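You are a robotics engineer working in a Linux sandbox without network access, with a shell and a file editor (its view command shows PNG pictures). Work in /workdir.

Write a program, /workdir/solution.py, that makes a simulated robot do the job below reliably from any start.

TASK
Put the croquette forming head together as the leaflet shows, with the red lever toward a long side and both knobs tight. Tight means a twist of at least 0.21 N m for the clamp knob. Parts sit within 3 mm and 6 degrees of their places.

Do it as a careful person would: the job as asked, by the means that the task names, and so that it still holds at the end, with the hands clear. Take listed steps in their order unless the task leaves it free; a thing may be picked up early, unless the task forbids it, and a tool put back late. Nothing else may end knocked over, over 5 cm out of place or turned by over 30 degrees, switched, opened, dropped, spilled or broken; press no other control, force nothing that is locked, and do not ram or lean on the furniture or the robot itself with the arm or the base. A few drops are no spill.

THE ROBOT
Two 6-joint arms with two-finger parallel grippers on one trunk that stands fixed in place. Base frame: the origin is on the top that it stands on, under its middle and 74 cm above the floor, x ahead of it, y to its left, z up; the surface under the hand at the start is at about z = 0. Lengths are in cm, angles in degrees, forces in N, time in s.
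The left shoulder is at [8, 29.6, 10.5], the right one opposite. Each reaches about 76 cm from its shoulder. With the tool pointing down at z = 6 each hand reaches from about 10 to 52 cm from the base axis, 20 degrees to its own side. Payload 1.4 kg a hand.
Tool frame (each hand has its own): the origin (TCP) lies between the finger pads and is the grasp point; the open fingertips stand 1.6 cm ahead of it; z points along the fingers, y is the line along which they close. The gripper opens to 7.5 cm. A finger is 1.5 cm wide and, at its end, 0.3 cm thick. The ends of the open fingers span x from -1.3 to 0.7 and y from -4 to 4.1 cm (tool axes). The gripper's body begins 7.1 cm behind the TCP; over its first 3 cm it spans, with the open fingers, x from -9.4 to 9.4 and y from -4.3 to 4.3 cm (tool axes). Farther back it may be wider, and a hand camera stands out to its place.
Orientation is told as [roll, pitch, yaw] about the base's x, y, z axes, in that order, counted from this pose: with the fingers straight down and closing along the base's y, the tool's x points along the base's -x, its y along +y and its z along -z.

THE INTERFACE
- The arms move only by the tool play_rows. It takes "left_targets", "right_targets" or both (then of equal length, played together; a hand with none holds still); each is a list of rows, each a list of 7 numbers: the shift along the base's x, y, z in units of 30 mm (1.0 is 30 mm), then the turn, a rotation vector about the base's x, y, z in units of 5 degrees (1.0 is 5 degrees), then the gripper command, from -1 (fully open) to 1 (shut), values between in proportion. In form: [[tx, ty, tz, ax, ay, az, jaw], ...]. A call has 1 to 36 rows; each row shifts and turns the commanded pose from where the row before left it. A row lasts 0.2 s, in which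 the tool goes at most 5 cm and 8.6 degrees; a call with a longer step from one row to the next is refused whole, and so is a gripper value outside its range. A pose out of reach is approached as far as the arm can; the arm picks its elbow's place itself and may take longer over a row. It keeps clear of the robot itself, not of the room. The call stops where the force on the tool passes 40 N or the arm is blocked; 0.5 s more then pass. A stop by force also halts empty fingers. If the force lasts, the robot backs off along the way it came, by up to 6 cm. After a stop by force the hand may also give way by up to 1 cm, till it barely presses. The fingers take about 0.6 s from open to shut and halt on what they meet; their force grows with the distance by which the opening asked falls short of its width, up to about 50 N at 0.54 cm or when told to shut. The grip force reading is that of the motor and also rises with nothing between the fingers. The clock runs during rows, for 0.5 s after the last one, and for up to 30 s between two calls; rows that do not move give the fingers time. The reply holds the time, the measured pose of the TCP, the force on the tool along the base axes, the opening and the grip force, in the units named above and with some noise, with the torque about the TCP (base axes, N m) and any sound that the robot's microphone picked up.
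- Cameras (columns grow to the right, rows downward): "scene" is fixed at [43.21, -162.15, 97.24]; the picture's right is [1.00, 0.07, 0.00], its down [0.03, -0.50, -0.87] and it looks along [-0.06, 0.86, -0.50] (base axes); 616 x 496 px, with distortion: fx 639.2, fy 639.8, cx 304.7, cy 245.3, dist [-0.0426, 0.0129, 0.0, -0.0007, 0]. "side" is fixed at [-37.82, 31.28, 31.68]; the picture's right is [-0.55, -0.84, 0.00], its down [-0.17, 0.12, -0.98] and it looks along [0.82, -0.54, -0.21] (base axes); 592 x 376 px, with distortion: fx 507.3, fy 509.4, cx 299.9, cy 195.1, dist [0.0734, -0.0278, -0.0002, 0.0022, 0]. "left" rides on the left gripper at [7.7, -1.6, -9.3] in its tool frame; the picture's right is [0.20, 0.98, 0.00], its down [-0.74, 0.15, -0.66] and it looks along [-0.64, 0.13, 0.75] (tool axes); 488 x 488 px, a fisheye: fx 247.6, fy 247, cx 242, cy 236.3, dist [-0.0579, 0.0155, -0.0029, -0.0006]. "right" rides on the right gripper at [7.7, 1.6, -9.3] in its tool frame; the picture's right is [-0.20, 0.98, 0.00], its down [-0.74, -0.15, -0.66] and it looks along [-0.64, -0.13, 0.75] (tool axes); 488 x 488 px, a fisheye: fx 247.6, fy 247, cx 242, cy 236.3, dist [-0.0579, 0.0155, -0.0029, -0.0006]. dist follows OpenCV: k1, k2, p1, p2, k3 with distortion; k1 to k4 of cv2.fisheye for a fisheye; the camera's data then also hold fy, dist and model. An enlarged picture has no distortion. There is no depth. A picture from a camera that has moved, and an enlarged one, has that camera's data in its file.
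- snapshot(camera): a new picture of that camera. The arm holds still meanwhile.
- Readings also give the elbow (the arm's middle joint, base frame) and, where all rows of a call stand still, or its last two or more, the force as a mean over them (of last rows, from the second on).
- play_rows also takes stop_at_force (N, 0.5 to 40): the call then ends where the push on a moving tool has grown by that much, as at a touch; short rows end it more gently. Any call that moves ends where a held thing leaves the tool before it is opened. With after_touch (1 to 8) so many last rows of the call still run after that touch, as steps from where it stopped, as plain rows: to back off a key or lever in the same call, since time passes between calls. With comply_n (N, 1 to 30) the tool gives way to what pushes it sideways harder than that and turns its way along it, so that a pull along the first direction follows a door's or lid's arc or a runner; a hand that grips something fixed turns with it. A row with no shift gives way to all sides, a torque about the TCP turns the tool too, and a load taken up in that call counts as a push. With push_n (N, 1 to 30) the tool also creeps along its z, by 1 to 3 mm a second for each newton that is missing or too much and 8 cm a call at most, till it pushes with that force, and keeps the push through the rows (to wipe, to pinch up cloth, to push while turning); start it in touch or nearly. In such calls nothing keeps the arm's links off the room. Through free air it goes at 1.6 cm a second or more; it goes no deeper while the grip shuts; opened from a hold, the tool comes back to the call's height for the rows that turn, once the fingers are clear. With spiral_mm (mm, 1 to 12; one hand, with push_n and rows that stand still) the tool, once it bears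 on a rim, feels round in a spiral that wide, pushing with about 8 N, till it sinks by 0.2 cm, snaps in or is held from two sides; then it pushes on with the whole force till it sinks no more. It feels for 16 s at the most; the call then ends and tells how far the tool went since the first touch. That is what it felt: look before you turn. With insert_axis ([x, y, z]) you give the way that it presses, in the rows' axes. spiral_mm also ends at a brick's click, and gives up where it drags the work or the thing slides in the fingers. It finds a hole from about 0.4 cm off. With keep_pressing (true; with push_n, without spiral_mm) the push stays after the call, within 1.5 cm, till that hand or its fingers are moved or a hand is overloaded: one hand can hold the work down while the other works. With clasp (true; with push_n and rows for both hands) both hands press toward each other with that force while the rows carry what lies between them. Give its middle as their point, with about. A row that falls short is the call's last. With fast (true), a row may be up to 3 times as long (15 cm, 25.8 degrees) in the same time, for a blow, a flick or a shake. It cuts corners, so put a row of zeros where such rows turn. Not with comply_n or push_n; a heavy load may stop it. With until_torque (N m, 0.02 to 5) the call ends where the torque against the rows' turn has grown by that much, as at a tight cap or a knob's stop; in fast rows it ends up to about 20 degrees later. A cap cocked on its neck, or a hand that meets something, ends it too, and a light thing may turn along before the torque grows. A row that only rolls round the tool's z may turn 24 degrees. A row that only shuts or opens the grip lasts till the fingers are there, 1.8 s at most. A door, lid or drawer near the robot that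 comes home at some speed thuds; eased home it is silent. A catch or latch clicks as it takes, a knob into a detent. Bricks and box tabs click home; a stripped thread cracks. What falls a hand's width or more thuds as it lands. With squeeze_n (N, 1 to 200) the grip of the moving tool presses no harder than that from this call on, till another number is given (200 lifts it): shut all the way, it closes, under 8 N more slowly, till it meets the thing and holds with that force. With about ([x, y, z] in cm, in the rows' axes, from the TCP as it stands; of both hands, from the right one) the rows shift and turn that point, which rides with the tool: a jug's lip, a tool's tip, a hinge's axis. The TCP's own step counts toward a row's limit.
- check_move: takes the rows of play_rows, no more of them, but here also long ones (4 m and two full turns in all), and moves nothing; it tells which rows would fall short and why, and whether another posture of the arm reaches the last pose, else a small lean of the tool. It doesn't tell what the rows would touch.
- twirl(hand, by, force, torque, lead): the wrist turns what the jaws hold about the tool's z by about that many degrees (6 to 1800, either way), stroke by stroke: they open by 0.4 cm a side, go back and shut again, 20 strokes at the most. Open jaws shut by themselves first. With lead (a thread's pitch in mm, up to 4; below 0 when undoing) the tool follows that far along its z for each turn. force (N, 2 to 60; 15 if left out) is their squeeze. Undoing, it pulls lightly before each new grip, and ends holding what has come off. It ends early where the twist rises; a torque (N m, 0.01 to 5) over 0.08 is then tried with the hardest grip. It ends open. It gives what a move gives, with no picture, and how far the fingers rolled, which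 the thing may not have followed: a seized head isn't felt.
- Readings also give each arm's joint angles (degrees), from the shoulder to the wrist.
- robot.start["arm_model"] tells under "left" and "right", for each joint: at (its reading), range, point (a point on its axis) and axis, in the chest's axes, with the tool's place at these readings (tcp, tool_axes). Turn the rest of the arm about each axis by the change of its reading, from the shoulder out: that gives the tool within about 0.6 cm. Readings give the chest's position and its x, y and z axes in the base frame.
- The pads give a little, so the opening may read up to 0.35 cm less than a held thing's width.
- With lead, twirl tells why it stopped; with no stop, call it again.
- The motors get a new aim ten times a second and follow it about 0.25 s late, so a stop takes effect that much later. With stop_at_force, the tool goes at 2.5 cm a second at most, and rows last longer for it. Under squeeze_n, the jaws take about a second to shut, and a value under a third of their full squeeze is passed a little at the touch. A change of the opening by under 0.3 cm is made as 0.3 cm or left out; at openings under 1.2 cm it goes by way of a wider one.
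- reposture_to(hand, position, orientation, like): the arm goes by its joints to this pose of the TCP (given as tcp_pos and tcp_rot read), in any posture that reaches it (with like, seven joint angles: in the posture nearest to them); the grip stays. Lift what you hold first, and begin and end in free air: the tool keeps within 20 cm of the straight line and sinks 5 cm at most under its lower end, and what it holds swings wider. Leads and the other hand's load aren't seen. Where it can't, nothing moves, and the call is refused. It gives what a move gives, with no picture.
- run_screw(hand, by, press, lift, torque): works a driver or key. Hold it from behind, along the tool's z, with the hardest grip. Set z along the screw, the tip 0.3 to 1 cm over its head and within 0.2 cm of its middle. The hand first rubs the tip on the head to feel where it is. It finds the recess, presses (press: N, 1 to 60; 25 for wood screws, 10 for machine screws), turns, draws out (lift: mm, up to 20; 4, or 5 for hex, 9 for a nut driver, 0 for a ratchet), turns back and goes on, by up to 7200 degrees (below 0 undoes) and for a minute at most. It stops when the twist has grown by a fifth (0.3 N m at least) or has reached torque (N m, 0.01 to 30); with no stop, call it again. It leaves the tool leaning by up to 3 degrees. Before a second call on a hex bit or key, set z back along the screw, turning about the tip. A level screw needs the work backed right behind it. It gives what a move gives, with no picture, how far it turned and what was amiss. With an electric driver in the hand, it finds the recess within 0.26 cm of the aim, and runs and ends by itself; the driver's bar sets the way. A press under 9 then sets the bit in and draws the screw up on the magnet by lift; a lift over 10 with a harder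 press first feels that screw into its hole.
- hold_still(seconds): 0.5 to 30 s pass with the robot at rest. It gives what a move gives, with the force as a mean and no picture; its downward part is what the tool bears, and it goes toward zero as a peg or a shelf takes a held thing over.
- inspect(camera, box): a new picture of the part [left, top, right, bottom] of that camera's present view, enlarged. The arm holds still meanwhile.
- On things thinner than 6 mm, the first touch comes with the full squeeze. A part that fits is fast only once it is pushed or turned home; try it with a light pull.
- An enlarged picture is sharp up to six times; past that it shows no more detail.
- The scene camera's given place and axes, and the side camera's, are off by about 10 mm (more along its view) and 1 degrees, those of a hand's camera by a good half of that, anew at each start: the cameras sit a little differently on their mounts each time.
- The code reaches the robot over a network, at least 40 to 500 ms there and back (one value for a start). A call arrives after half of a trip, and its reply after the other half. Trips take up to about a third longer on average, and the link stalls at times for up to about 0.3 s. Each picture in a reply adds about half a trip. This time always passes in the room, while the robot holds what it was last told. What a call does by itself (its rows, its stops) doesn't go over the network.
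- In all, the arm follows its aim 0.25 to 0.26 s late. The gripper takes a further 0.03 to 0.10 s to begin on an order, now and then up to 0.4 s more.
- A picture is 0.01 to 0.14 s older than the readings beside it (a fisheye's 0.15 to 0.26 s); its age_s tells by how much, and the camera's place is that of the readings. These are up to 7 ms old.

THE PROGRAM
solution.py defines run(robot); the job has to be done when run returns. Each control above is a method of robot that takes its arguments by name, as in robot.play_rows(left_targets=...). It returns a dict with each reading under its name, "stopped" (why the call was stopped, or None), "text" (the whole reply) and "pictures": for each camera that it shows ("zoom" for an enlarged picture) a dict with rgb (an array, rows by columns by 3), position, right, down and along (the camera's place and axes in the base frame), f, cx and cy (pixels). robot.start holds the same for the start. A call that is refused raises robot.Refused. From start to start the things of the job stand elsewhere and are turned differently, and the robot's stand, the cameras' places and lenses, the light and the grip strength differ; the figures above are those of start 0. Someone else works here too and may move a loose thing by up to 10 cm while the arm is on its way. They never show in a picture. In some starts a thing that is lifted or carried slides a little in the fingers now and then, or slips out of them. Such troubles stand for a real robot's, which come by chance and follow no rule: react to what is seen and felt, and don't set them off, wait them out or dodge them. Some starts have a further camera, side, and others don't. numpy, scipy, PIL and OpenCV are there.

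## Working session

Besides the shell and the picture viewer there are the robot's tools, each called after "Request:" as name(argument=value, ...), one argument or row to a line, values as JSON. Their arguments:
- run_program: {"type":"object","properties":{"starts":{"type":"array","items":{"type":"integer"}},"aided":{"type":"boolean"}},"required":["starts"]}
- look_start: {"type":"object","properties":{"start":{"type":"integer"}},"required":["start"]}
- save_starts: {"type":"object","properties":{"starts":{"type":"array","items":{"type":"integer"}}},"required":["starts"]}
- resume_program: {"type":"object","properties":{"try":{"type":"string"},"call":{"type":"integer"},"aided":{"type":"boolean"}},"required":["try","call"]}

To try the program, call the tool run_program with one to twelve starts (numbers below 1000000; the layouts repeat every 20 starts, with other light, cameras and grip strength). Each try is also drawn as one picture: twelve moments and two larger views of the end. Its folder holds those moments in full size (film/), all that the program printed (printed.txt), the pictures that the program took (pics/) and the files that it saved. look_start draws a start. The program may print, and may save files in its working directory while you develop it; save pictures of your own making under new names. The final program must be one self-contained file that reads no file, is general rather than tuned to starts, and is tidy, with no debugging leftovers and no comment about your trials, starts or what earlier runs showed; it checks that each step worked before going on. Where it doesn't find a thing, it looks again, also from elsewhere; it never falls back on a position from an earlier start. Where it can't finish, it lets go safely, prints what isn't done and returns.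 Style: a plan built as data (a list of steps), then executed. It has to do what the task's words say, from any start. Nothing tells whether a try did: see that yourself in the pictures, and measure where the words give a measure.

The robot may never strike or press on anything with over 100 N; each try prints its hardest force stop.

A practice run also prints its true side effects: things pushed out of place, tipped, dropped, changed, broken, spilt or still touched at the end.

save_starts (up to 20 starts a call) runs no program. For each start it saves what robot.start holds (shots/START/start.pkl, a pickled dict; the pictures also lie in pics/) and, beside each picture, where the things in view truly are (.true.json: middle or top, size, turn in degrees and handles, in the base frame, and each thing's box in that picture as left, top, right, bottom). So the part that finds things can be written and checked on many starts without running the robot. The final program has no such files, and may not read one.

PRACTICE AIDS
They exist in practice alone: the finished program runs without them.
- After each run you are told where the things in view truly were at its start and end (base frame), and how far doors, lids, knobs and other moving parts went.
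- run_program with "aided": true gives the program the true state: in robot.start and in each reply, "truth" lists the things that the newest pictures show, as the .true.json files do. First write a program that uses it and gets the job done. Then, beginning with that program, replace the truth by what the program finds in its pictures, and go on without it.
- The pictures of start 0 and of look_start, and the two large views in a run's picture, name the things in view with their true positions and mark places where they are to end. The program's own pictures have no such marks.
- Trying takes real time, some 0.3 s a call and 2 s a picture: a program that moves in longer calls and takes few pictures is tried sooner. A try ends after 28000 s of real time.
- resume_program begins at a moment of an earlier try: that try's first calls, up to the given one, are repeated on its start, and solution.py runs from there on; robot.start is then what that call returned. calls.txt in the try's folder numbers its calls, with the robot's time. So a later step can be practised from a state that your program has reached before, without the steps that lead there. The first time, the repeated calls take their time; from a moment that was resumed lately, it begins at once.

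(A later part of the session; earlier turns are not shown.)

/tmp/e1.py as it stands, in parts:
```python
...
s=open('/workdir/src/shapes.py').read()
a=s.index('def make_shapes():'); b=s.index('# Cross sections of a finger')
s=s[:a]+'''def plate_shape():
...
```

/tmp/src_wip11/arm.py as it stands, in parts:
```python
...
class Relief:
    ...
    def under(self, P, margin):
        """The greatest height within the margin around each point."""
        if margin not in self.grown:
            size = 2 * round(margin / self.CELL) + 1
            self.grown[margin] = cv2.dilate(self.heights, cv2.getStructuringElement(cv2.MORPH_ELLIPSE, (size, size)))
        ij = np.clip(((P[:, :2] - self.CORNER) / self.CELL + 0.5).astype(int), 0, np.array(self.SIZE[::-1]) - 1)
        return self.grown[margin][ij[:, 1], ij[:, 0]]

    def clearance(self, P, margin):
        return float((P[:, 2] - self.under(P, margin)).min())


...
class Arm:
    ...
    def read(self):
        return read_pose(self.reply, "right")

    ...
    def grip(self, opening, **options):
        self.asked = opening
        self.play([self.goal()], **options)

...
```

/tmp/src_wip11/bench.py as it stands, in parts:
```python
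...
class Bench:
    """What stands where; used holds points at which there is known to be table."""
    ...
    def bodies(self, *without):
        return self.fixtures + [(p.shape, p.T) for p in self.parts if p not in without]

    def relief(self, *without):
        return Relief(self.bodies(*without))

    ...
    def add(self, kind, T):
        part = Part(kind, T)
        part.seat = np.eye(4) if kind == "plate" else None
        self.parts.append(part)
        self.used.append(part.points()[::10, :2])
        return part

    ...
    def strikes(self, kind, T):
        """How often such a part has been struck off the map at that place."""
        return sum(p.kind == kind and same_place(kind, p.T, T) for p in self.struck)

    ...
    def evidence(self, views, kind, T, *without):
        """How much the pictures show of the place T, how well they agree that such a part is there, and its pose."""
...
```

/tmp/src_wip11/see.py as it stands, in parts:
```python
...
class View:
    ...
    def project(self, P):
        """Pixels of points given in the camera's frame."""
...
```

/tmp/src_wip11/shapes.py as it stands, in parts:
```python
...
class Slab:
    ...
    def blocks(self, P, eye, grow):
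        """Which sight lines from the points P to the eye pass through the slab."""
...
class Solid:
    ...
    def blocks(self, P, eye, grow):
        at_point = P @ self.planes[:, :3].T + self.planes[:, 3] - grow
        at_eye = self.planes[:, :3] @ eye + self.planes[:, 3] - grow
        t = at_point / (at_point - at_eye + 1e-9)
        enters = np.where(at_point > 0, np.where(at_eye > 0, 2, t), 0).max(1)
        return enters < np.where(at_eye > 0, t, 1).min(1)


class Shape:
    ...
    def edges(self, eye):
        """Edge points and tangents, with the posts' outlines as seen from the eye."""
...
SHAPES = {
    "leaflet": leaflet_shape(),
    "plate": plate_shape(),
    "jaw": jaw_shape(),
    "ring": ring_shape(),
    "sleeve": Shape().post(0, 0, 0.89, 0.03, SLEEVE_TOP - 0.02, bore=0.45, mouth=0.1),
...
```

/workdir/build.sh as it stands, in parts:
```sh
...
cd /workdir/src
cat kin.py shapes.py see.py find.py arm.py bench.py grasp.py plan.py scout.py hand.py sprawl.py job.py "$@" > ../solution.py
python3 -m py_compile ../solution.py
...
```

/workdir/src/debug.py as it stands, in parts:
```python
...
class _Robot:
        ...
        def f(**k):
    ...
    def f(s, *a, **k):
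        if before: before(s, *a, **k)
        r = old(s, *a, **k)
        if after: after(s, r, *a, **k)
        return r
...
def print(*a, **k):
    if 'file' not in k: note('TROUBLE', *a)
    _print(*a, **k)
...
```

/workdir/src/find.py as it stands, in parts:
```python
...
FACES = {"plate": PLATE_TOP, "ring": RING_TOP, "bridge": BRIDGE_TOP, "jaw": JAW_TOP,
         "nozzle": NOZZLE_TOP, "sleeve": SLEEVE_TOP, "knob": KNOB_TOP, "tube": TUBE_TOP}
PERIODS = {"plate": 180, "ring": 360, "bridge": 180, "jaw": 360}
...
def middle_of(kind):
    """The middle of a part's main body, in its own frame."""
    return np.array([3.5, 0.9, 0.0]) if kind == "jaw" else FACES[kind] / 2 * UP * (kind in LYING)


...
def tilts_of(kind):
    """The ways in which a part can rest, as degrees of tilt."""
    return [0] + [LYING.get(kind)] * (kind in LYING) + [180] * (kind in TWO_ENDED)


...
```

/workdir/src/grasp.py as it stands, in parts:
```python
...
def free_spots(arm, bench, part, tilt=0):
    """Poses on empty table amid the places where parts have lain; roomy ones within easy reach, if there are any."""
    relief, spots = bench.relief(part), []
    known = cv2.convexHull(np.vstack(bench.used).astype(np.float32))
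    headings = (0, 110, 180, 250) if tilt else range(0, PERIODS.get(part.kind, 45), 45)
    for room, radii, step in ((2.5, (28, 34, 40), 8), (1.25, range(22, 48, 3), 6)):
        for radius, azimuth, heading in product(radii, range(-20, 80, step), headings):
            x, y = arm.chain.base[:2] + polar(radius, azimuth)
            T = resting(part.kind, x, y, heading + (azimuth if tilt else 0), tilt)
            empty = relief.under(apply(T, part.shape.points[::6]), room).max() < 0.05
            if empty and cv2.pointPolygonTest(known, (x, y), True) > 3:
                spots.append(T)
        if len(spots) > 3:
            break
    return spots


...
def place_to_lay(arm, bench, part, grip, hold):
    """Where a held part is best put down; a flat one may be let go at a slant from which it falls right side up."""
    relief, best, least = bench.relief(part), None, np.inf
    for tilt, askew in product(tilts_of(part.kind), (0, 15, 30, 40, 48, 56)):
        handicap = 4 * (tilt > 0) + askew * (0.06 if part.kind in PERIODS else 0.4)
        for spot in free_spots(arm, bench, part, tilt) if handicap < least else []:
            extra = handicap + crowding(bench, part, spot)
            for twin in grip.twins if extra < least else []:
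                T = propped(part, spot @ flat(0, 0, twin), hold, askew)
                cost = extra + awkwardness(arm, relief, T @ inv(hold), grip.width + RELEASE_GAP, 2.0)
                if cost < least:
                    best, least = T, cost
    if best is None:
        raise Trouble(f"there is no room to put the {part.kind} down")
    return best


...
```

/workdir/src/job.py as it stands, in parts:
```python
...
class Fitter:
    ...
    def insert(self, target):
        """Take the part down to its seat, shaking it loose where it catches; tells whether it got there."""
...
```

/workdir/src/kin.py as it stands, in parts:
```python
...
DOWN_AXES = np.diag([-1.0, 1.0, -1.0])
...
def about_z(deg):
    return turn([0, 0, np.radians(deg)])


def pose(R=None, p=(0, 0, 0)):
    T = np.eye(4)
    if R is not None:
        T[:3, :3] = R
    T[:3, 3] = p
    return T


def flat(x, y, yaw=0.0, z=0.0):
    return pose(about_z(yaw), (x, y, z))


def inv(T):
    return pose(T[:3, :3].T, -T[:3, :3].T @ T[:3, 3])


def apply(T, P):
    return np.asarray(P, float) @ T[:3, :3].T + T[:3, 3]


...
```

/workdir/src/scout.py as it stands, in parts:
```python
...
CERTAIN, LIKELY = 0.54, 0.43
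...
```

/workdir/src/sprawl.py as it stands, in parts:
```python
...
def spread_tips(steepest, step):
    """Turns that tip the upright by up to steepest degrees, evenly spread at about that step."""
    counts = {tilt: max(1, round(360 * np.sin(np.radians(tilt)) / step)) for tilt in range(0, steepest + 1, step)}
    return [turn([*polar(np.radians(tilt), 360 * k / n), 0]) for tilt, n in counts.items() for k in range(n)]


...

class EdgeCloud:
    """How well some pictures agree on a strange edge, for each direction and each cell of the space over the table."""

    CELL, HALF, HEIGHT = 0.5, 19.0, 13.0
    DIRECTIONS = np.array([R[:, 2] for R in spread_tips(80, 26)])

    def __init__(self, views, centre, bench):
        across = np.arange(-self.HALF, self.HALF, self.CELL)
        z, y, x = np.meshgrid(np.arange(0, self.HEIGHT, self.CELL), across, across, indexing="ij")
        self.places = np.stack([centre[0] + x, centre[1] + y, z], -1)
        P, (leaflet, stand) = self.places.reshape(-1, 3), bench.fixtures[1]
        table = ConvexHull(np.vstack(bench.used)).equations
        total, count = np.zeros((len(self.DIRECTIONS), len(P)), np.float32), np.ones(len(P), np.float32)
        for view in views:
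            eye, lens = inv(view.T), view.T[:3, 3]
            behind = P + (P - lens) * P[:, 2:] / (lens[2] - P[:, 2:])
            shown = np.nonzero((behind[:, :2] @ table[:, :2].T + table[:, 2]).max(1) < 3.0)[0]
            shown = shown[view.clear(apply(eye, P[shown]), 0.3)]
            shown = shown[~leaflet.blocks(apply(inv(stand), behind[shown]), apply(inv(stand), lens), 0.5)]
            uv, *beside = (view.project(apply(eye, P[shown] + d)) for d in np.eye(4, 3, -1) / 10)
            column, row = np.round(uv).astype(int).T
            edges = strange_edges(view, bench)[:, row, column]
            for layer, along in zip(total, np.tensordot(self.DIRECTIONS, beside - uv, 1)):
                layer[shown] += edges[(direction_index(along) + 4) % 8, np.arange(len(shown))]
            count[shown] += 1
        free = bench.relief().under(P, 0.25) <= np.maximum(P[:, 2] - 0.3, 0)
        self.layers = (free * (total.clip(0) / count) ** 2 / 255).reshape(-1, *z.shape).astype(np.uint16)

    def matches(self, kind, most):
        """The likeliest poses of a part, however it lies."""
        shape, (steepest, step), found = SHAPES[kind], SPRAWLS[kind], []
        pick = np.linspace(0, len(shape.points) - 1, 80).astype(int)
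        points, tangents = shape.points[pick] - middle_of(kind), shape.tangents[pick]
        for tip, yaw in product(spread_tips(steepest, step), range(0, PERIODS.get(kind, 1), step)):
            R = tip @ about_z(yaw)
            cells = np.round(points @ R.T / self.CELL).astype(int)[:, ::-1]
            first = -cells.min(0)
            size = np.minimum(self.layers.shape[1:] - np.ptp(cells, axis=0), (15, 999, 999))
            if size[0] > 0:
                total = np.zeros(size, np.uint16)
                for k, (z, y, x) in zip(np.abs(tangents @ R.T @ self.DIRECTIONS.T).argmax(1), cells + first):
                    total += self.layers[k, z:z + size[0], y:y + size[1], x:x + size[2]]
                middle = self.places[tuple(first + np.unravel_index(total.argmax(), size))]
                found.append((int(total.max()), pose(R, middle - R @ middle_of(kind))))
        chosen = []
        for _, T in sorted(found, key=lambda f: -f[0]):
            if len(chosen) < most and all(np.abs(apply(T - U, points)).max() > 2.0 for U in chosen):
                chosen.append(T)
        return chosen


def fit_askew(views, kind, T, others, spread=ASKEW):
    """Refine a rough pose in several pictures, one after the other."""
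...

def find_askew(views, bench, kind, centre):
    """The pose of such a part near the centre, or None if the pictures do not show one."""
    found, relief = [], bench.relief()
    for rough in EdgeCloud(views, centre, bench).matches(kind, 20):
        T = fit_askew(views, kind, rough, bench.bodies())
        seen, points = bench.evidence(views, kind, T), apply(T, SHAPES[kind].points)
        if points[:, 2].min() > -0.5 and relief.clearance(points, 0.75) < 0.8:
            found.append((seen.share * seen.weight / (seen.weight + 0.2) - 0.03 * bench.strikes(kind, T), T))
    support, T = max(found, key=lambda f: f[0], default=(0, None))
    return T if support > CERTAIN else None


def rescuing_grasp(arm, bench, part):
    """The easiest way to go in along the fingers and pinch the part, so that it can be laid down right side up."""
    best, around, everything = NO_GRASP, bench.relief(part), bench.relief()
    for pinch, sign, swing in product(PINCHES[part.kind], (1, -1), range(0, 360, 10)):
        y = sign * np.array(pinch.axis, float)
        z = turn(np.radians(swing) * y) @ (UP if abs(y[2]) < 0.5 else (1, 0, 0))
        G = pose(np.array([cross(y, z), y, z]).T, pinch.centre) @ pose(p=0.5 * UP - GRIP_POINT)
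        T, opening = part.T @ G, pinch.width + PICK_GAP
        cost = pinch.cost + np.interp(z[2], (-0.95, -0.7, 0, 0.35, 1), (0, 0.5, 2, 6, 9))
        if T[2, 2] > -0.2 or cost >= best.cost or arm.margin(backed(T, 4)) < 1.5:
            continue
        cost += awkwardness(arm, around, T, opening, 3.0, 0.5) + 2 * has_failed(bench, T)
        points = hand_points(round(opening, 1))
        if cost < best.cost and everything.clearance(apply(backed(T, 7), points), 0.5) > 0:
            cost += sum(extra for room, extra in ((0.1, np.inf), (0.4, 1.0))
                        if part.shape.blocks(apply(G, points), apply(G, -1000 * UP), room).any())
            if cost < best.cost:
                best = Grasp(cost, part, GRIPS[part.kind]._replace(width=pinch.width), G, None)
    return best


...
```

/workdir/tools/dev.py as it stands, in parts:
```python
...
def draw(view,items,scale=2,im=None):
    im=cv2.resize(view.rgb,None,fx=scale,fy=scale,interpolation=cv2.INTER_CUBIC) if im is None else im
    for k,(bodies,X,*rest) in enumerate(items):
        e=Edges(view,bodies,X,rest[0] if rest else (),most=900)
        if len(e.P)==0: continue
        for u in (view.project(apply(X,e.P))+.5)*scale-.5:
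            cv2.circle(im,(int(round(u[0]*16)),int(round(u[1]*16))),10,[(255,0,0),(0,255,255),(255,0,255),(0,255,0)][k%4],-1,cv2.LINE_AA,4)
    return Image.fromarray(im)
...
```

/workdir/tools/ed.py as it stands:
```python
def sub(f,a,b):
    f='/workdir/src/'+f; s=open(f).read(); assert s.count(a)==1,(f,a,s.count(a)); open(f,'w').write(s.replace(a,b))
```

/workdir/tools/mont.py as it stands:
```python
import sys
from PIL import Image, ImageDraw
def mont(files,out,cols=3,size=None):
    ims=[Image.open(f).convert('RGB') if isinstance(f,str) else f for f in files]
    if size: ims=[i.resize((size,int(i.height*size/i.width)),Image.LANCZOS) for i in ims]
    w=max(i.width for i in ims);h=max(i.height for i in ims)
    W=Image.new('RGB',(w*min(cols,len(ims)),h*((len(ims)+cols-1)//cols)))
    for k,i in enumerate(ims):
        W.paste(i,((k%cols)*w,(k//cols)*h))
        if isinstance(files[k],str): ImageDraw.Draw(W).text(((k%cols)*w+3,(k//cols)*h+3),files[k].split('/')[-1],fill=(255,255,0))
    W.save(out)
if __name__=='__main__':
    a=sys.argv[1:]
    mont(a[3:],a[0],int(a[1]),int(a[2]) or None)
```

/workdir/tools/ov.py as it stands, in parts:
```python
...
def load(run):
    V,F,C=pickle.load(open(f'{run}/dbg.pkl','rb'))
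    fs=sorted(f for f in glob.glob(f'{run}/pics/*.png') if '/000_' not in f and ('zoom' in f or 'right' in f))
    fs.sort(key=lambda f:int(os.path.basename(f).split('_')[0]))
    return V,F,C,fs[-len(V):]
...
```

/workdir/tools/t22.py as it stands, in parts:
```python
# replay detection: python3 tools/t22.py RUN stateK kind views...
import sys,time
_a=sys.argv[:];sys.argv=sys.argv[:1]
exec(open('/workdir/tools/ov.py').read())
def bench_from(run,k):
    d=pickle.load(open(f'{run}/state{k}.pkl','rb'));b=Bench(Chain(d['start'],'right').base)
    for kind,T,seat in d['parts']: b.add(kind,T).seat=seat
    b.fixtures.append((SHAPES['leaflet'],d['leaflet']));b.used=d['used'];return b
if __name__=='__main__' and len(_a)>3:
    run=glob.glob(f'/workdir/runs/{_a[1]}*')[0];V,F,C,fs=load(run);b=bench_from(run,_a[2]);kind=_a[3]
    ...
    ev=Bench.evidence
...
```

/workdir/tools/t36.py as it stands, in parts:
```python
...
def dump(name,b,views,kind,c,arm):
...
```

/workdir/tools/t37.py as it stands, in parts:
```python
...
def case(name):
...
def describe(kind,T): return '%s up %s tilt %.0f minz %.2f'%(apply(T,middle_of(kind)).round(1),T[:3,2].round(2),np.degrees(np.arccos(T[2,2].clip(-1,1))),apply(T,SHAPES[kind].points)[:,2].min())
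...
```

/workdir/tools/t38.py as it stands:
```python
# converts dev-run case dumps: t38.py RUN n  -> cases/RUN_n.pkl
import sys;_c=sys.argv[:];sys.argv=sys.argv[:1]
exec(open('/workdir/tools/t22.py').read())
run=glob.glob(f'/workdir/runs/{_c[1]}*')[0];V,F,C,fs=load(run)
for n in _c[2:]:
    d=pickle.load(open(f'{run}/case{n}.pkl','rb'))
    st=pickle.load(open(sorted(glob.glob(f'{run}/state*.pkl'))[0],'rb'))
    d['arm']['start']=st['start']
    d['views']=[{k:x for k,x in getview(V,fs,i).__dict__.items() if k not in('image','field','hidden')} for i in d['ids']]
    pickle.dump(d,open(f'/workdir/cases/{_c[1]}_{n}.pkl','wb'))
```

```bash
cd /workdir; python3 tools/t38.py 035_start33 340 522; python3 tools/t38.py 035_start36 322 484 630 646 777;  python3 tools/t38.py 035_start40 447 672; python3 tools/t38.py 035_start41 374; python3 tools/t38.py 035_start49 335 465 731; python3 tools/t38.py 035_start50 146 447; python3 tools/t38.py 035_start42 450
cat > tools/t39.py <<'E'
# finder over all cases: t39.py [k of 2]
import sys;_d=sys.argv[:];sys.argv=sys.argv[:1]
exec(open('/workdir/tools/t37.py').read())
names=sorted(os.path.basename(f)[:-4] for f in glob.glob('/workdir/cases/*.pkl'))
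names=names[int(_d[1])::2] if _d[1] in '01' else [n for n in names if any(a in n for a in _d[1:])]
ev=Bench.evidence
for name in names:
    arm,b,views,kind,c=case(name)
    def worth(v):
        q=apply(inv(v.T),c); return np.linalg.norm(q)**2/max(q[2],1e-3)
    near=sorted(views,key=worth)[:6] if len(views)>8 else views
    out=[]
    def ev2(s,views,kind,T,*w):
        e=ev(s,views,kind,T,*w);out.append((e.share,e.weight,len(out),T));return e
    Bench.evidence=ev2
    t=time.time();T=find_askew(near,b,kind,c);best=max(out,key=lambda o:o[0])
    if T is not None: best=[o for o in out if o[3] is T][0]
    far=[o for o in out if np.abs(apply(o[3]-best[3],SHAPES[kind].points)).max()>1.5];alike=[o[2] for o in out if np.abs(apply(o[3]-best[3],SHAPES[kind].points)).max()<0.6]
    sec=max(far,key=lambda o:o[0]) if far else (0,0,0,I4)
    msg='%-16s %s %2.0fs %s share %.2f w %.1f ranks %s %s | 2nd %.2f w %.1f'%(name,kind,time.time()-t,'OK' if T is not None else '--',best[0],best[1],alike,describe(kind,best[3]),sec[0],sec[1])
    if T is not None:
        pickle.dump(T,open('/tmp/%s.T'%name,'wb'));part=b.add(kind,T);g=rescuing_grasp(arm,b,part);msg+=' grasp %.1f'%g.cost+(' w%.1f'%g.grip.width if g.grip else '')
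    print(msg,flush=True)
E
cat > /tmp/all.sh <<'E'
cd /workdir; export OMP_NUM_THREADS=1 OPENBLAS_NUM_THREADS=1; python3 tools/t39.py 0 > /tmp/o1 2>&1 & python3 tools/t39.py 1 > /tmp/o2 2>&1; wait; cat /tmp/o1 /tmp/o2 | sort
E
bash /tmp/all.sh
```

```text
032_start55      ring 10s OK share 0.74 w 5.5 ranks [4, 9] [ 46.8 -21.7   4. ] up [0.2  0.16 0.97] tilt 15 minz 1.59 | 2nd 0.69 w 5.5 grasp 1.1 w4.2
032_start99      jaw  8s OK share 0.71 w 4.7 ranks [2] [38.6  0.9  2.8] up [-0.56 -0.11 -0.82] tilt 145 minz 0.37 | 2nd 0.56 w 4.7 grasp 5.1 w1.4
033_start104     ring 12s OK share 0.74 w 6.0 ranks [1, 9, 15] [ 51.4 -36.1   4. ] up [ 0.66 -0.31  0.69] tilt 47 minz -0.03 | 2nd 0.62 w 6.0 grasp 4.2 w1.8
035_start33_340  jaw 12s OK share 0.58 w 6.9 ranks [1, 4] [47.3 -4.9  2.5] up [-0.9   0.44  0.  ] tilt 90 minz 0.32 | 2nd 0.49 w 6.8 grasp 2.1 w1.2
035_start33_522  ring 17s OK share 0.76 w 8.0 ranks [0, 7, 10, 12, 13, 17] [ 37.8 -11.2   6. ] up [ 0.37 -0.17  0.91] tilt 24 minz 3.58 | 2nd 0.66 w 8.0 grasp 0.4 w4.2
035_start34_315  jaw 11s OK share 0.76 w 7.9 ranks [0, 11] [45.6 -6.2  0.9] up [0.33 0.25 0.91] tilt 25 minz 0.04 | 2nd 0.61 w 8.0 grasp 1.5 w1.2
035_start35_213  jaw  9s OK share 0.78 w 5.4 ranks [3, 9] [ 28.4 -34.6   2.5] up [ 0.12  0.58 -0.8 ] tilt 144 minz 0.05 | 2nd 0.56 w 5.7 grasp 5.0 w1.4
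035_start35_392  jaw 11s OK share 0.74 w 7.9 ranks [0, 1, 4, 7] [ 37.7 -15.6   2.6] up [ 0.15 -0.05 -0.99] tilt 171 minz -0.42 | 2nd 0.42 w 8.0 grasp 10.5 w4.3
035_start36_322  jaw 10s OK share 0.74 w 6.6 ranks [1, 7] [44.8 -6.   0.9] up [0.24 0.19 0.95] tilt 18 minz 0.28 | 2nd 0.62 w 7.0 grasp 1.2 w1.2
035_start36_484  jaw 11s OK share 0.57 w 5.1 ranks [15] [36.2  4.7  2.6] up [0.67 0.74 0.06] tilt 86 minz 0.25 | 2nd 0.60 w 5.0 grasp 3.2 w1.4
035_start36_630  jaw 11s -- share 0.49 w 8.0 ranks [15] [30.7  0.1  2.7] up [-0.51  0.77  0.39] tilt 67 minz 0.73 | 2nd 0.48 w 7.9
035_start36_646  jaw 12s OK share 0.69 w 5.2 ranks [11] [29.8  1.1  2.5] up [ 0.6  -0.64 -0.47] tilt 118 minz 0.51 | 2nd 0.66 w 5.5 grasp 3.9 w1.4
035_start36_777  ring 17s OK share 0.76 w 7.4 ranks [1] [ 44.  -13.4   3.7] up [ 0.41 -0.02  0.91] tilt 24 minz 0.18 | 2nd 0.63 w 7.4 grasp 1.5 w4.2
035_start38_146  jaw 12s OK share 0.80 w 8.0 ranks [0, 1, 3, 11, 13, 14] [ 32.6 -26.    3.1] up [ 0.01 -0.01 -1.  ] tilt 179 minz 0.09 | 2nd 0.47 w 8.0 grasp 10.2 w5.3
035_start40_447  ring 15s OK share 0.76 w 8.0 ranks [0, 7] [ 47.7 -23.1   5.9] up [-0.18  0.26  0.95] tilt 18 minz 4.14 | 2nd 0.61 w 8.0 grasp 0.4 w4.2
035_start40_672  jaw 11s OK share 0.77 w 8.0 ranks [0, 3, 7, 18] [ 43.1 -18.4   1.8] up [ 0.01 -0.    1.  ] tilt 1 minz 1.77 | 2nd 0.63 w 8.0 grasp 1.0 w1.2
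035_start41_374  ring 17s OK share 0.76 w 8.0 ranks [0, 5, 6, 10, 11, 19] [ 43.3 -21.    4.8] up [ 0.01 -0.    1.  ] tilt 0 minz 4.71 | 2nd 0.61 w 8.0 grasp 0.0 w4.2
035_start42_359  ring 15s -- share 0.62 w 3.5 ranks [15] [ 50.8 -27.7   6.3] up [ 0.39 -0.39  0.83] tilt 34 minz 3.18 | 2nd 0.61 w 3.7
035_start42_375  ring 13s OK share 0.62 w 3.3 ranks [19] [ 50.5 -29.1   5.8] up [ 0.39 -0.39  0.83] tilt 34 minz 0.54 | 2nd 0.62 w 3.2 grasp 1.7 w4.2
035_start42_450  ring 14s -- share 0.60 w 4.2 ranks [4] [ 47.5 -28.1   8.4] up [ 0.39 -0.4   0.83] tilt 34 minz 2.88 | 2nd 0.58 w 4.3
035_start49_335  jaw 10s OK share 0.68 w 7.7 ranks [0, 1, 3, 4, 8, 12, 13] [38.7 -3.4  1.8] up [-0.03  0.    1.  ] tilt 2 minz 1.72 | 2nd 0.53 w 8.0 grasp 1.1 w1.2
035_start49_465  ring 18s OK share 0.77 w 8.0 ranks [0, 1, 4, 7, 8, 11, 12, 13, 14, 17] [ 45.1 -14.3   5.8] up [-0.23  0.21  0.95] tilt 18 minz 4.01 | 2nd 0.62 w 8.0 grasp 0.4 w4.2
035_start49_731  ring 18s OK share 0.70 w 8.0 ranks [0, 4, 5, 13] [ 39.1 -17.2   2.9] up [-0.22 -0.43  0.87] tilt 29 minz 0.16 | 2nd 0.56 w 8.0 grasp 1.2 w4.2
035_start50_146  jaw 11s OK share 0.74 w 8.0 ranks [0, 1, 3, 4, 11, 16] [ 29.9 -11.3   1.7] up [-0.02  0.    1.  ] tilt 1 minz 1.66 | 2nd 0.58 w 8.0 grasp 1.4 w1.2
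035_start50_447  ring 18s OK share 0.71 w 7.7 ranks [0, 6] [ 43.1 -13.8   3.4] up [0.34 0.1  0.93] tilt 21 minz 0.06 | 2nd 0.57 w 7.7 grasp 0.9 w4.2
```

```bash
cd /workdir; cat > tools/t40.py <<'E'
# crops of a case around a point, with the found pose: t40.py name x y [name x y ...]
import sys;_d=sys.argv[:];sys.argv=sys.argv[:1]
exec(open('/workdir/tools/t37.py').read())
ims=[]
for name,x,y in zip(_d[1::3],_d[2::3],_d[3::3]):
    arm,b,views,kind,c=case(name);p=np.array([float(x),float(y),2.0]);f=f'/tmp/{name}.T';T=pickle.load(open(f,'rb')) if os.path.exists(f) else None
    for v in (views*2)[:8]:
        q=apply(inv(v.T),p);uv=v.project(q[None])[0]*3;h=int(3*250*5.5/np.linalg.norm(q))
        im=draw(v,[([(SHAPES[kind],T)],inv(v.T))] if T is not None else [],3)
        ims.append(im.crop((int(uv[0]-h),int(uv[1]-h),int(uv[0]+h),int(uv[1]+h))).resize((240,240),Image.BICUBIC))
mont(ims,'/tmp/a.png',8)
E
python3 tools/t40.py 035_start33_340 47.5 -5 035_start36_484 36 5 035_start36_630 30 1 035_start36_646 30 1
```

```text
(no output)
```

View /tmp/a.png

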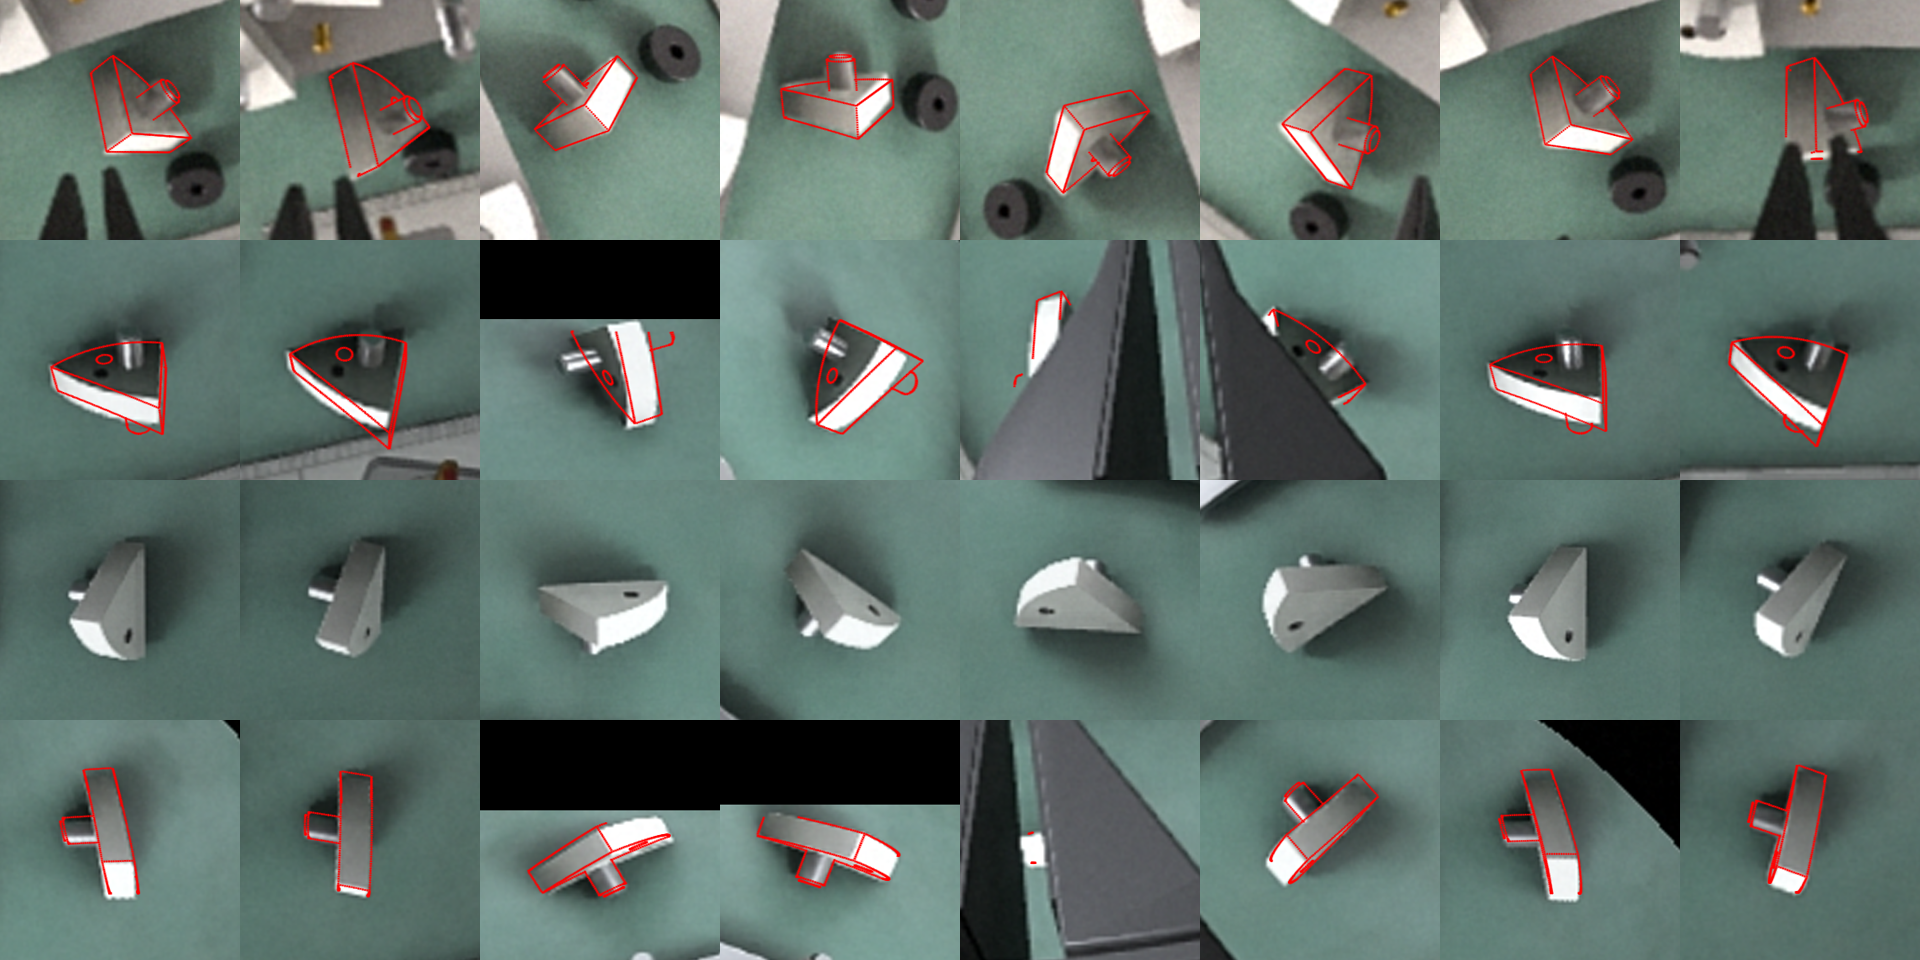

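```bash
cd /workdir; python3 - <<'E'
exec(open('/workdir/tools/ed.py').read())
sub('sprawl.py','''        pick = np.linspace(0, len(shape.points) - 1, 80).astype(int)
        points, tangents = shape.points[pick] - middle_of(kind), shape.tangents[pick]
        for tip, yaw in product(spread_tips(steepest, step), range(0, PERIODS.get(kind, 1), step)):
            R = tip @ about_z(yaw)
            cells = np.round(points @ R.T / self.CELL).astype(int)[:, ::-1]
''','''        for tip, yaw in product(spread_tips(steepest, step), range(0, PERIODS.get(kind, 1), step)):
            R = tip @ about_z(yaw)
            points, tangents = (a[::3] for a in shape.edges(100 * R[2]))
            shown = np.nonzero(~shape.blocks(points, 100 * R[2], -0.15))[0]
            pick = shown[np.linspace(0, len(shown) - 1, 80).astype(int)]
            points, tangents = points[pick] - middle_of(kind), tangents[pick]
            cells = np.round(points @ R.T / self.CELL).astype(int)[:, ::-1]
''')
sub('sprawl.py','''            if len(chosen) < most and all(np.abs(apply(T - U, points)).max() > 2.0 for U in chosen):
                chosen.append(T)
''','''            if len(chosen) < most and is_resting(self.relief, kind, T, 0.6):
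                if all(np.abs(apply(T - U, shape.points)).max() > 2.0 for U in chosen):
                    chosen.append(T)
''')
sub('sprawl.py','''class EdgeCloud:''','''def is_resting(relief, kind, T, slack=0.0):
    """Whether the part neither floats nor sinks into the table."""
    points = apply(T, SHAPES[kind].points)
    return points[:, 2].min() > -0.5 - slack and relief.clearance(points, 0.75) < 0.8 + slack


class EdgeCloud:''')
sub('sprawl.py','''np.ones(len(P), np.float32)''','''np.full(len(P), 2, np.float32)''')
sub('sprawl.py','''        free = bench.relief().under(P, 0.25) <= np.maximum(P[:, 2] - 0.3, 0)
''','''        self.relief = bench.relief()
        free = self.relief.under(P, 0.25) <= np.maximum(P[:, 2] - 0.3, 0)
''')
sub('sprawl.py','''        seen, points = bench.evidence(views, kind, T), apply(T, SHAPES[kind].points)
        if points[:, 2].min() > -0.5 and relief.clearance(points, 0.75) < 0.8:
            found.append((seen.share * seen.weight / (seen.weight + 0.2) - 0.03 * bench.strikes(kind, T), T))
''','''        if is_resting(relief, kind, T):
            seen = bench.evidence(views, kind, T)
            found.append((seen.share * seen.weight / (seen.weight + 0.5) - 0.03 * bench.strikes(kind, T), T))
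''')
E
sed -i 's/best=max(out,key=lambda o:o\[0\])/best=max(out,key=lambda o:o[0],default=(0,0,0,I4))/' tools/t39.py; bash /tmp/all.sh
```

```text
032_start55      ring 15s OK share 0.74 w 5.5 ranks [1, 3, 6, 12] [ 46.8 -21.6   4. ] up [0.2  0.16 0.97] tilt 15 minz 1.59 | 2nd 0.69 w 5.5 grasp 1.1 w4.2
032_start99      jaw  8s OK share 0.71 w 4.7 ranks [0, 6] [38.6  0.9  2.8] up [-0.56 -0.11 -0.82] tilt 145 minz 0.36 | 2nd 0.56 w 4.7 grasp 5.2 w1.4
033_start104     ring 15s OK share 0.74 w 6.0 ranks [0, 5] [ 51.4 -36.1   4. ] up [ 0.66 -0.31  0.69] tilt 47 minz -0.03 | 2nd 0.62 w 6.0 grasp 4.2 w1.8
035_start33_340  jaw 12s OK share 0.58 w 6.9 ranks [3] [47.3 -4.9  2.5] up [-0.9   0.44  0.  ] tilt 90 minz 0.32 | 2nd 0.49 w 6.8 grasp 2.1 w1.2
035_start33_522  ring 23s OK share 0.76 w 8.0 ranks [0, 1, 4, 6, 11, 12, 16, 18, 19] [ 37.8 -11.2   6. ] up [ 0.37 -0.17  0.91] tilt 24 minz 3.58 | 2nd 0.66 w 8.0 grasp 0.4 w4.2
035_start34_315  jaw 12s OK share 0.75 w 7.9 ranks [0] [45.6 -6.2  0.9] up [0.33 0.25 0.91] tilt 24 minz 0.04 | 2nd 0.58 w 8.0 grasp 1.5 w1.2
035_start35_213  jaw 10s OK share 0.78 w 5.4 ranks [0, 4] [ 28.4 -34.6   2.5] up [ 0.12  0.58 -0.8 ] tilt 144 minz 0.05 | 2nd 0.56 w 5.7 grasp 5.0 w1.4
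035_start35_392  jaw 12s OK share 0.74 w 7.9 ranks [0, 2, 3, 7] [ 37.7 -15.6   2.6] up [ 0.15 -0.05 -0.99] tilt 171 minz -0.43 | 2nd 0.42 w 8.0 grasp 10.9 w4.3
035_start36_322  jaw 10s OK share 0.74 w 6.6 ranks [0] [44.8 -6.   0.9] up [0.24 0.19 0.95] tilt 18 minz 0.28 | 2nd 0.34 w 6.9 grasp 1.2 w1.2
035_start36_484  jaw 12s OK share 0.67 w 4.5 ranks [3] [37.1  6.4  1.7] up [-0.74 -0.67  0.02] tilt 89 minz 0.21 | 2nd 0.55 w 5.5 grasp 1.4 w1.2
035_start36_630  jaw 13s OK share 0.72 w 8.0 ranks [0] [29.9  1.7  2.3] up [ 0.58 -0.67 -0.46] tilt 118 minz 0.38 | 2nd 0.51 w 8.0 grasp 3.9 w1.4
035_start36_646  jaw 12s OK share 0.69 w 5.2 ranks [1] [29.8  1.1  2.5] up [ 0.6  -0.64 -0.47] tilt 118 minz 0.51 | 2nd 0.66 w 5.5 grasp 3.9 w1.4
035_start36_777  ring 22s OK share 0.76 w 7.4 ranks [0, 2, 8, 16] [ 44.  -13.4   3.7] up [ 0.41 -0.02  0.91] tilt 24 minz 0.18 | 2nd 0.63 w 7.4 grasp 1.5 w4.2
035_start38_146  jaw 14s OK share 0.80 w 8.0 ranks [0, 2, 3, 10, 12, 15] [ 32.6 -26.    3.1] up [ 0.01 -0.01 -1.  ] tilt 179 minz 0.09 | 2nd 0.48 w 8.0 grasp 10.2 w5.3
035_start40_447  ring 23s OK share 0.76 w 8.0 ranks [0, 1, 2, 11, 14, 17] [ 47.7 -23.1   5.9] up [-0.18  0.26  0.95] tilt 18 minz 4.14 | 2nd 0.63 w 8.0 grasp 0.4 w4.2
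035_start40_672  jaw 14s OK share 0.77 w 8.0 ranks [6] [ 43.1 -18.4   1.8] up [ 0.01 -0.    1.  ] tilt 1 minz 1.77 | 2nd 0.63 w 8.0 grasp 1.0 w1.2
035_start41_374  ring 23s OK share 0.76 w 8.0 ranks [0, 1, 2, 6, 7, 11, 13, 17] [ 43.3 -21.    4.8] up [ 0.01 -0.    1.  ] tilt 0 minz 4.71 | 2nd 0.61 w 8.0 grasp 0.0 w4.2
035_start42_359  ring 23s OK share 0.77 w 8.0 ranks [0, 1, 2, 3, 4, 5, 6, 8, 11, 12, 14, 17] [ 37.2 -14.1   4.8] up [ 0. -0.  1.] tilt 0 minz 4.76 | 2nd 0.62 w 8.0 grasp 0.1 w4.2
035_start42_375  ring 22s OK share 0.77 w 8.0 ranks [0, 1, 2, 3, 4, 5, 6, 7, 8, 10, 11, 14, 15, 19] [ 37.2 -14.1   4.8] up [ 0. -0.  1.] tilt 0 minz 4.73 | 2nd 0.62 w 8.0 grasp 0.1 w4.2
035_start42_450  ring 23s OK share 0.77 w 8.0 ranks [0, 1, 2, 3, 4, 5, 6, 7, 9, 11, 13, 14, 16, 19] [ 37.2 -14.1   4.8] up [ 0.01 -0.01  1.  ] tilt 1 minz 4.70 | 2nd 0.62 w 8.0 grasp 0.1 w4.2
035_start49_335  jaw 13s OK share 0.68 w 7.7 ranks [4, 5, 7, 12] [38.7 -3.4  1.8] up [-0.03  0.    1.  ] tilt 2 minz 1.72 | 2nd 0.53 w 8.0 grasp 1.1 w1.2
035_start49_465  ring 23s OK share 0.77 w 8.0 ranks [0, 5, 7, 12, 13, 19] [ 45.1 -14.3   5.8] up [-0.23  0.21  0.95] tilt 18 minz 4.01 | 2nd 0.62 w 8.0 grasp 0.4 w4.2
035_start49_731  ring 21s OK share 0.70 w 8.0 ranks [7, 9, 15] [ 39.1 -17.2   2.9] up [-0.22 -0.43  0.87] tilt 29 minz 0.16 | 2nd 0.56 w 8.0 grasp 1.2 w4.2
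035_start50_146  jaw 13s OK share 0.74 w 8.0 ranks [1, 4, 14, 15, 17] [ 29.9 -11.3   1.7] up [-0.02  0.    1.  ] tilt 1 minz 1.66 | 2nd 0.58 w 8.0 grasp 1.4 w1.2
035_start50_447  ring 21s OK share 0.71 w 7.7 ranks [3] [ 43.1 -13.8   3.4] up [0.34 0.1  0.93] tilt 21 minz 0.06 | 2nd 0.58 w 7.7 grasp 0.9 w4.2
```

```bash
cd /workdir; python3 - <<'E'
exec(open('/workdir/tools/ed.py').read())
s=open('/workdir/src/sprawl.py').read()
a=s.index('def find_askew'); b=s.index('def rescuing_grasp')
s=s[:a]+'''def likenesses(kind):
    """The turns after which a part could be mistaken for itself."""
    centre = pose(p=(*middle_of(kind)[:2], FACES[kind] / 2))
    return [centre @ flat(0, 0, yaw) @ pose(flip) @ inv(centre)
            for yaw in range(0, PERIODS.get(kind, 1), 60) for flip in (np.eye(3), DOWN_AXES)]


def find_askew(views, bench, kind, centre):
    """The pose of such a part near the centre, or None if the pictures do not show one."""
    cloud, support, best = EdgeCloud(views, centre, bench), 0.0, None
    guesses = cloud.matches(kind, 20)
    for _ in range(2):
        for T in [fit_askew(views, kind, guess, bench.bodies()) for guess in guesses]:
            seen = bench.evidence(views, kind, T)
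            rating = seen.share * seen.weight / (seen.weight + 0.5) - 0.03 * bench.strikes(kind, T)
            if rating > support and is_resting(cloud.relief, kind, T):
                support, best = rating, T
        guesses = [best @ likeness for likeness in likenesses(kind)] if support else []
    return best if support > CERTAIN else None


'''+s[b:]
open('/workdir/src/sprawl.py','w').write(s)
E
python3 tools/t39.py 33_340 36_484 49_335 35_392 032_start55
```

```text
032_start55      ring 23s OK share 0.74 w 5.5 ranks [1, 3, 6, 12, 20] [ 46.8 -21.6   4. ] up [0.2  0.16 0.97] tilt 15 minz 1.59 | 2nd 0.69 w 5.5 grasp 1.1 w4.2
035_start33_340  jaw 18s OK share 0.58 w 6.9 ranks [6, 20] [47.3 -4.9  2.5] up [-0.9   0.44  0.  ] tilt 90 minz 0.32 | 2nd 0.50 w 6.9 grasp 2.1 w1.2
035_start35_392  jaw 15s OK share 0.74 w 7.9 ranks [0, 2, 3, 11, 20] [ 37.7 -15.6   2.6] up [ 0.15 -0.05 -0.99] tilt 171 minz -0.42 | 2nd 0.42 w 8.0 grasp 10.5 w4.3
035_start36_484  jaw 15s OK share 0.67 w 4.5 ranks [10, 20] [37.1  6.4  1.7] up [-0.74 -0.67  0.02] tilt 89 minz 0.21 | 2nd 0.60 w 4.6 grasp 1.4 w1.2
035_start49_335  jaw 15s OK share 0.68 w 7.7 ranks [4, 5, 7, 12, 20, 22] [38.7 -3.4  1.8] up [-0.03  0.    1.  ] tilt 2 minz 1.72 | 2nd 0.53 w 8.0 grasp 1.1 w1.2
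```

```bash
cd /workdir; python3 - <<'E'
exec(open('/workdir/tools/ed.py').read())
s=open('/workdir/src/sprawl.py').read()
a=s.index('def likenesses'); b=s.index('def rescuing_grasp')
s=s[:a]+'''def find_askew(views, bench, kind, centre):
    """The pose of such a part near the centre, or None if the pictures do not show one."""
    cloud, found = EdgeCloud(views, centre, bench), []
    for rough in cloud.matches(kind, 20):
        T = fit_askew(views, kind, rough, bench.bodies())
        if is_resting(cloud.relief, kind, T):
            seen = bench.evidence(views, kind, T)
            found.append((seen.share * seen.weight / (seen.weight + 0.3) - 0.03 * bench.strikes(kind, T), T))
    support, T = max(found, key=lambda f: f[0], default=(0, None))
    return T if support > CERTAIN else None


'''+s[b:]
open('/workdir/src/sprawl.py','w').write(s)
sub('grasp.py','''    headings = (0, 110, 180, 250) if tilt else range(0, PERIODS.get(part.kind, 45), 45)
''','''    headings = {0: range(0, PERIODS.get(part.kind, 45), 45), 180: (140, 180, 220)}.get(tilt, (0, 110, 180, 250))
''')
sub('grasp.py','''    for tilt, askew in product(tilts_of(part.kind), (0, 15, 30, 40, 48, 56)):
        handicap = 4 * (tilt > 0) + askew * (0.06 if part.kind in PERIODS else 0.4)
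''','''    for tilt, askew in product(sorted({*tilts_of(part.kind), 180}), (0, 15, 30, 40, 48, 56)):
        handicap = 4 * (tilt > 0) + 8 * (tilt not in tilts_of(part.kind)) + askew * (0.06 if part.kind in PERIODS else 0.4)
''')
E
export OMP_NUM_THREADS=1; python3 tools/t37.py 035_start35_392 > /tmp/o1 2>&1 &  python3 tools/t37.py 035_start38_146 > /tmp/o2 2>&1; wait; cat /tmp/o1 /tmp/o2; python3 -c "
import sys;sys.path.insert(0,'/workdir/tools')
from mont import mont;from PIL import Image
mont([Image.open(f'/tmp/{n}_{k}.png') for n in ('035_start35_392','035_start38_146') for k in 'gd'],'/tmp/a.png',1)"
```

```text
find 11s [ 37.7 -15.6   2.6] up [ 0.15 -0.05 -0.99] tilt 171 minz -0.43
   7 0.74 [ 37.7 -15.6   2.6] up [ 0.15 -0.05 -0.99] tilt 171 minz -0.43 w 7.9
   3 0.74 [ 37.7 -15.6   2.6] up [ 0.15 -0.05 -0.99] tilt 171 minz -0.43 w 7.9
   0 0.74 [ 37.7 -15.6   2.6] up [ 0.15 -0.05 -0.99] tilt 171 minz -0.43 w 7.9
   2 0.74 [ 37.7 -15.6   2.6] up [ 0.22 -0.03 -0.98] tilt 167 minz -0.49 w 7.9
   1 0.42 [ 36.6 -15.9   2.9] up [ 0.23 -0.11 -0.97] tilt 165 minz -0.22 w 8.0
grasp 1s 10.931577272601917
4.34 z [ 0.043  0.445 -0.894] y [-0.972 -0.187 -0.14 ] q [ 20.   9. 118.  40.  65. -83.]
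down [16.5 -4.   3.2] up [-0.19  0.17 -0.97] tilt 165 minz 0.00 z [ 0.192 -0.173 -0.966] y [ 0.669  0.743 -0.   ] q [ 68.   8. 116.  60. 103. 108.]
1s
find 12s [ 32.6 -26.    3.1] up [ 0.01 -0.01 -1.  ] tilt 179 minz 0.09
   12 0.80 [ 32.6 -26.    3.1] up [ 0.01 -0.01 -1.  ] tilt 179 minz 0.09 w 8.0
   0 0.80 [ 32.6 -26.    3.1] up [ 0.01 -0.01 -1.  ] tilt 179 minz 0.09 w 8.0
   10 0.80 [ 32.6 -26.    3.1] up [ 0.01 -0.01 -1.  ] tilt 179 minz 0.09 w 8.0
   3 0.80 [ 32.6 -26.    3.1] up [ 0.01 -0.01 -1.  ] tilt 179 minz 0.09 w 8.0
   2 0.80 [ 32.6 -26.    3.1] up [ 0.01 -0.01 -1.  ] tilt 179 minz 0.09 w 8.0
grasp 1s 10.188495573903474
5.32 z [ 0.327  0.689 -0.647] y [-0.907  0.421 -0.01 ] q [-13.  -8. 142.  35.  39. -78.]
down [23.  -0.6  3. ] up [ 0. -0. -1.] tilt 180 minz 0.00 z [ 0.262  0.72  -0.643] y [-0.94   0.342 -0.   ] q [ 57. -10. 150.  -7.  77. -14.]
1s
```

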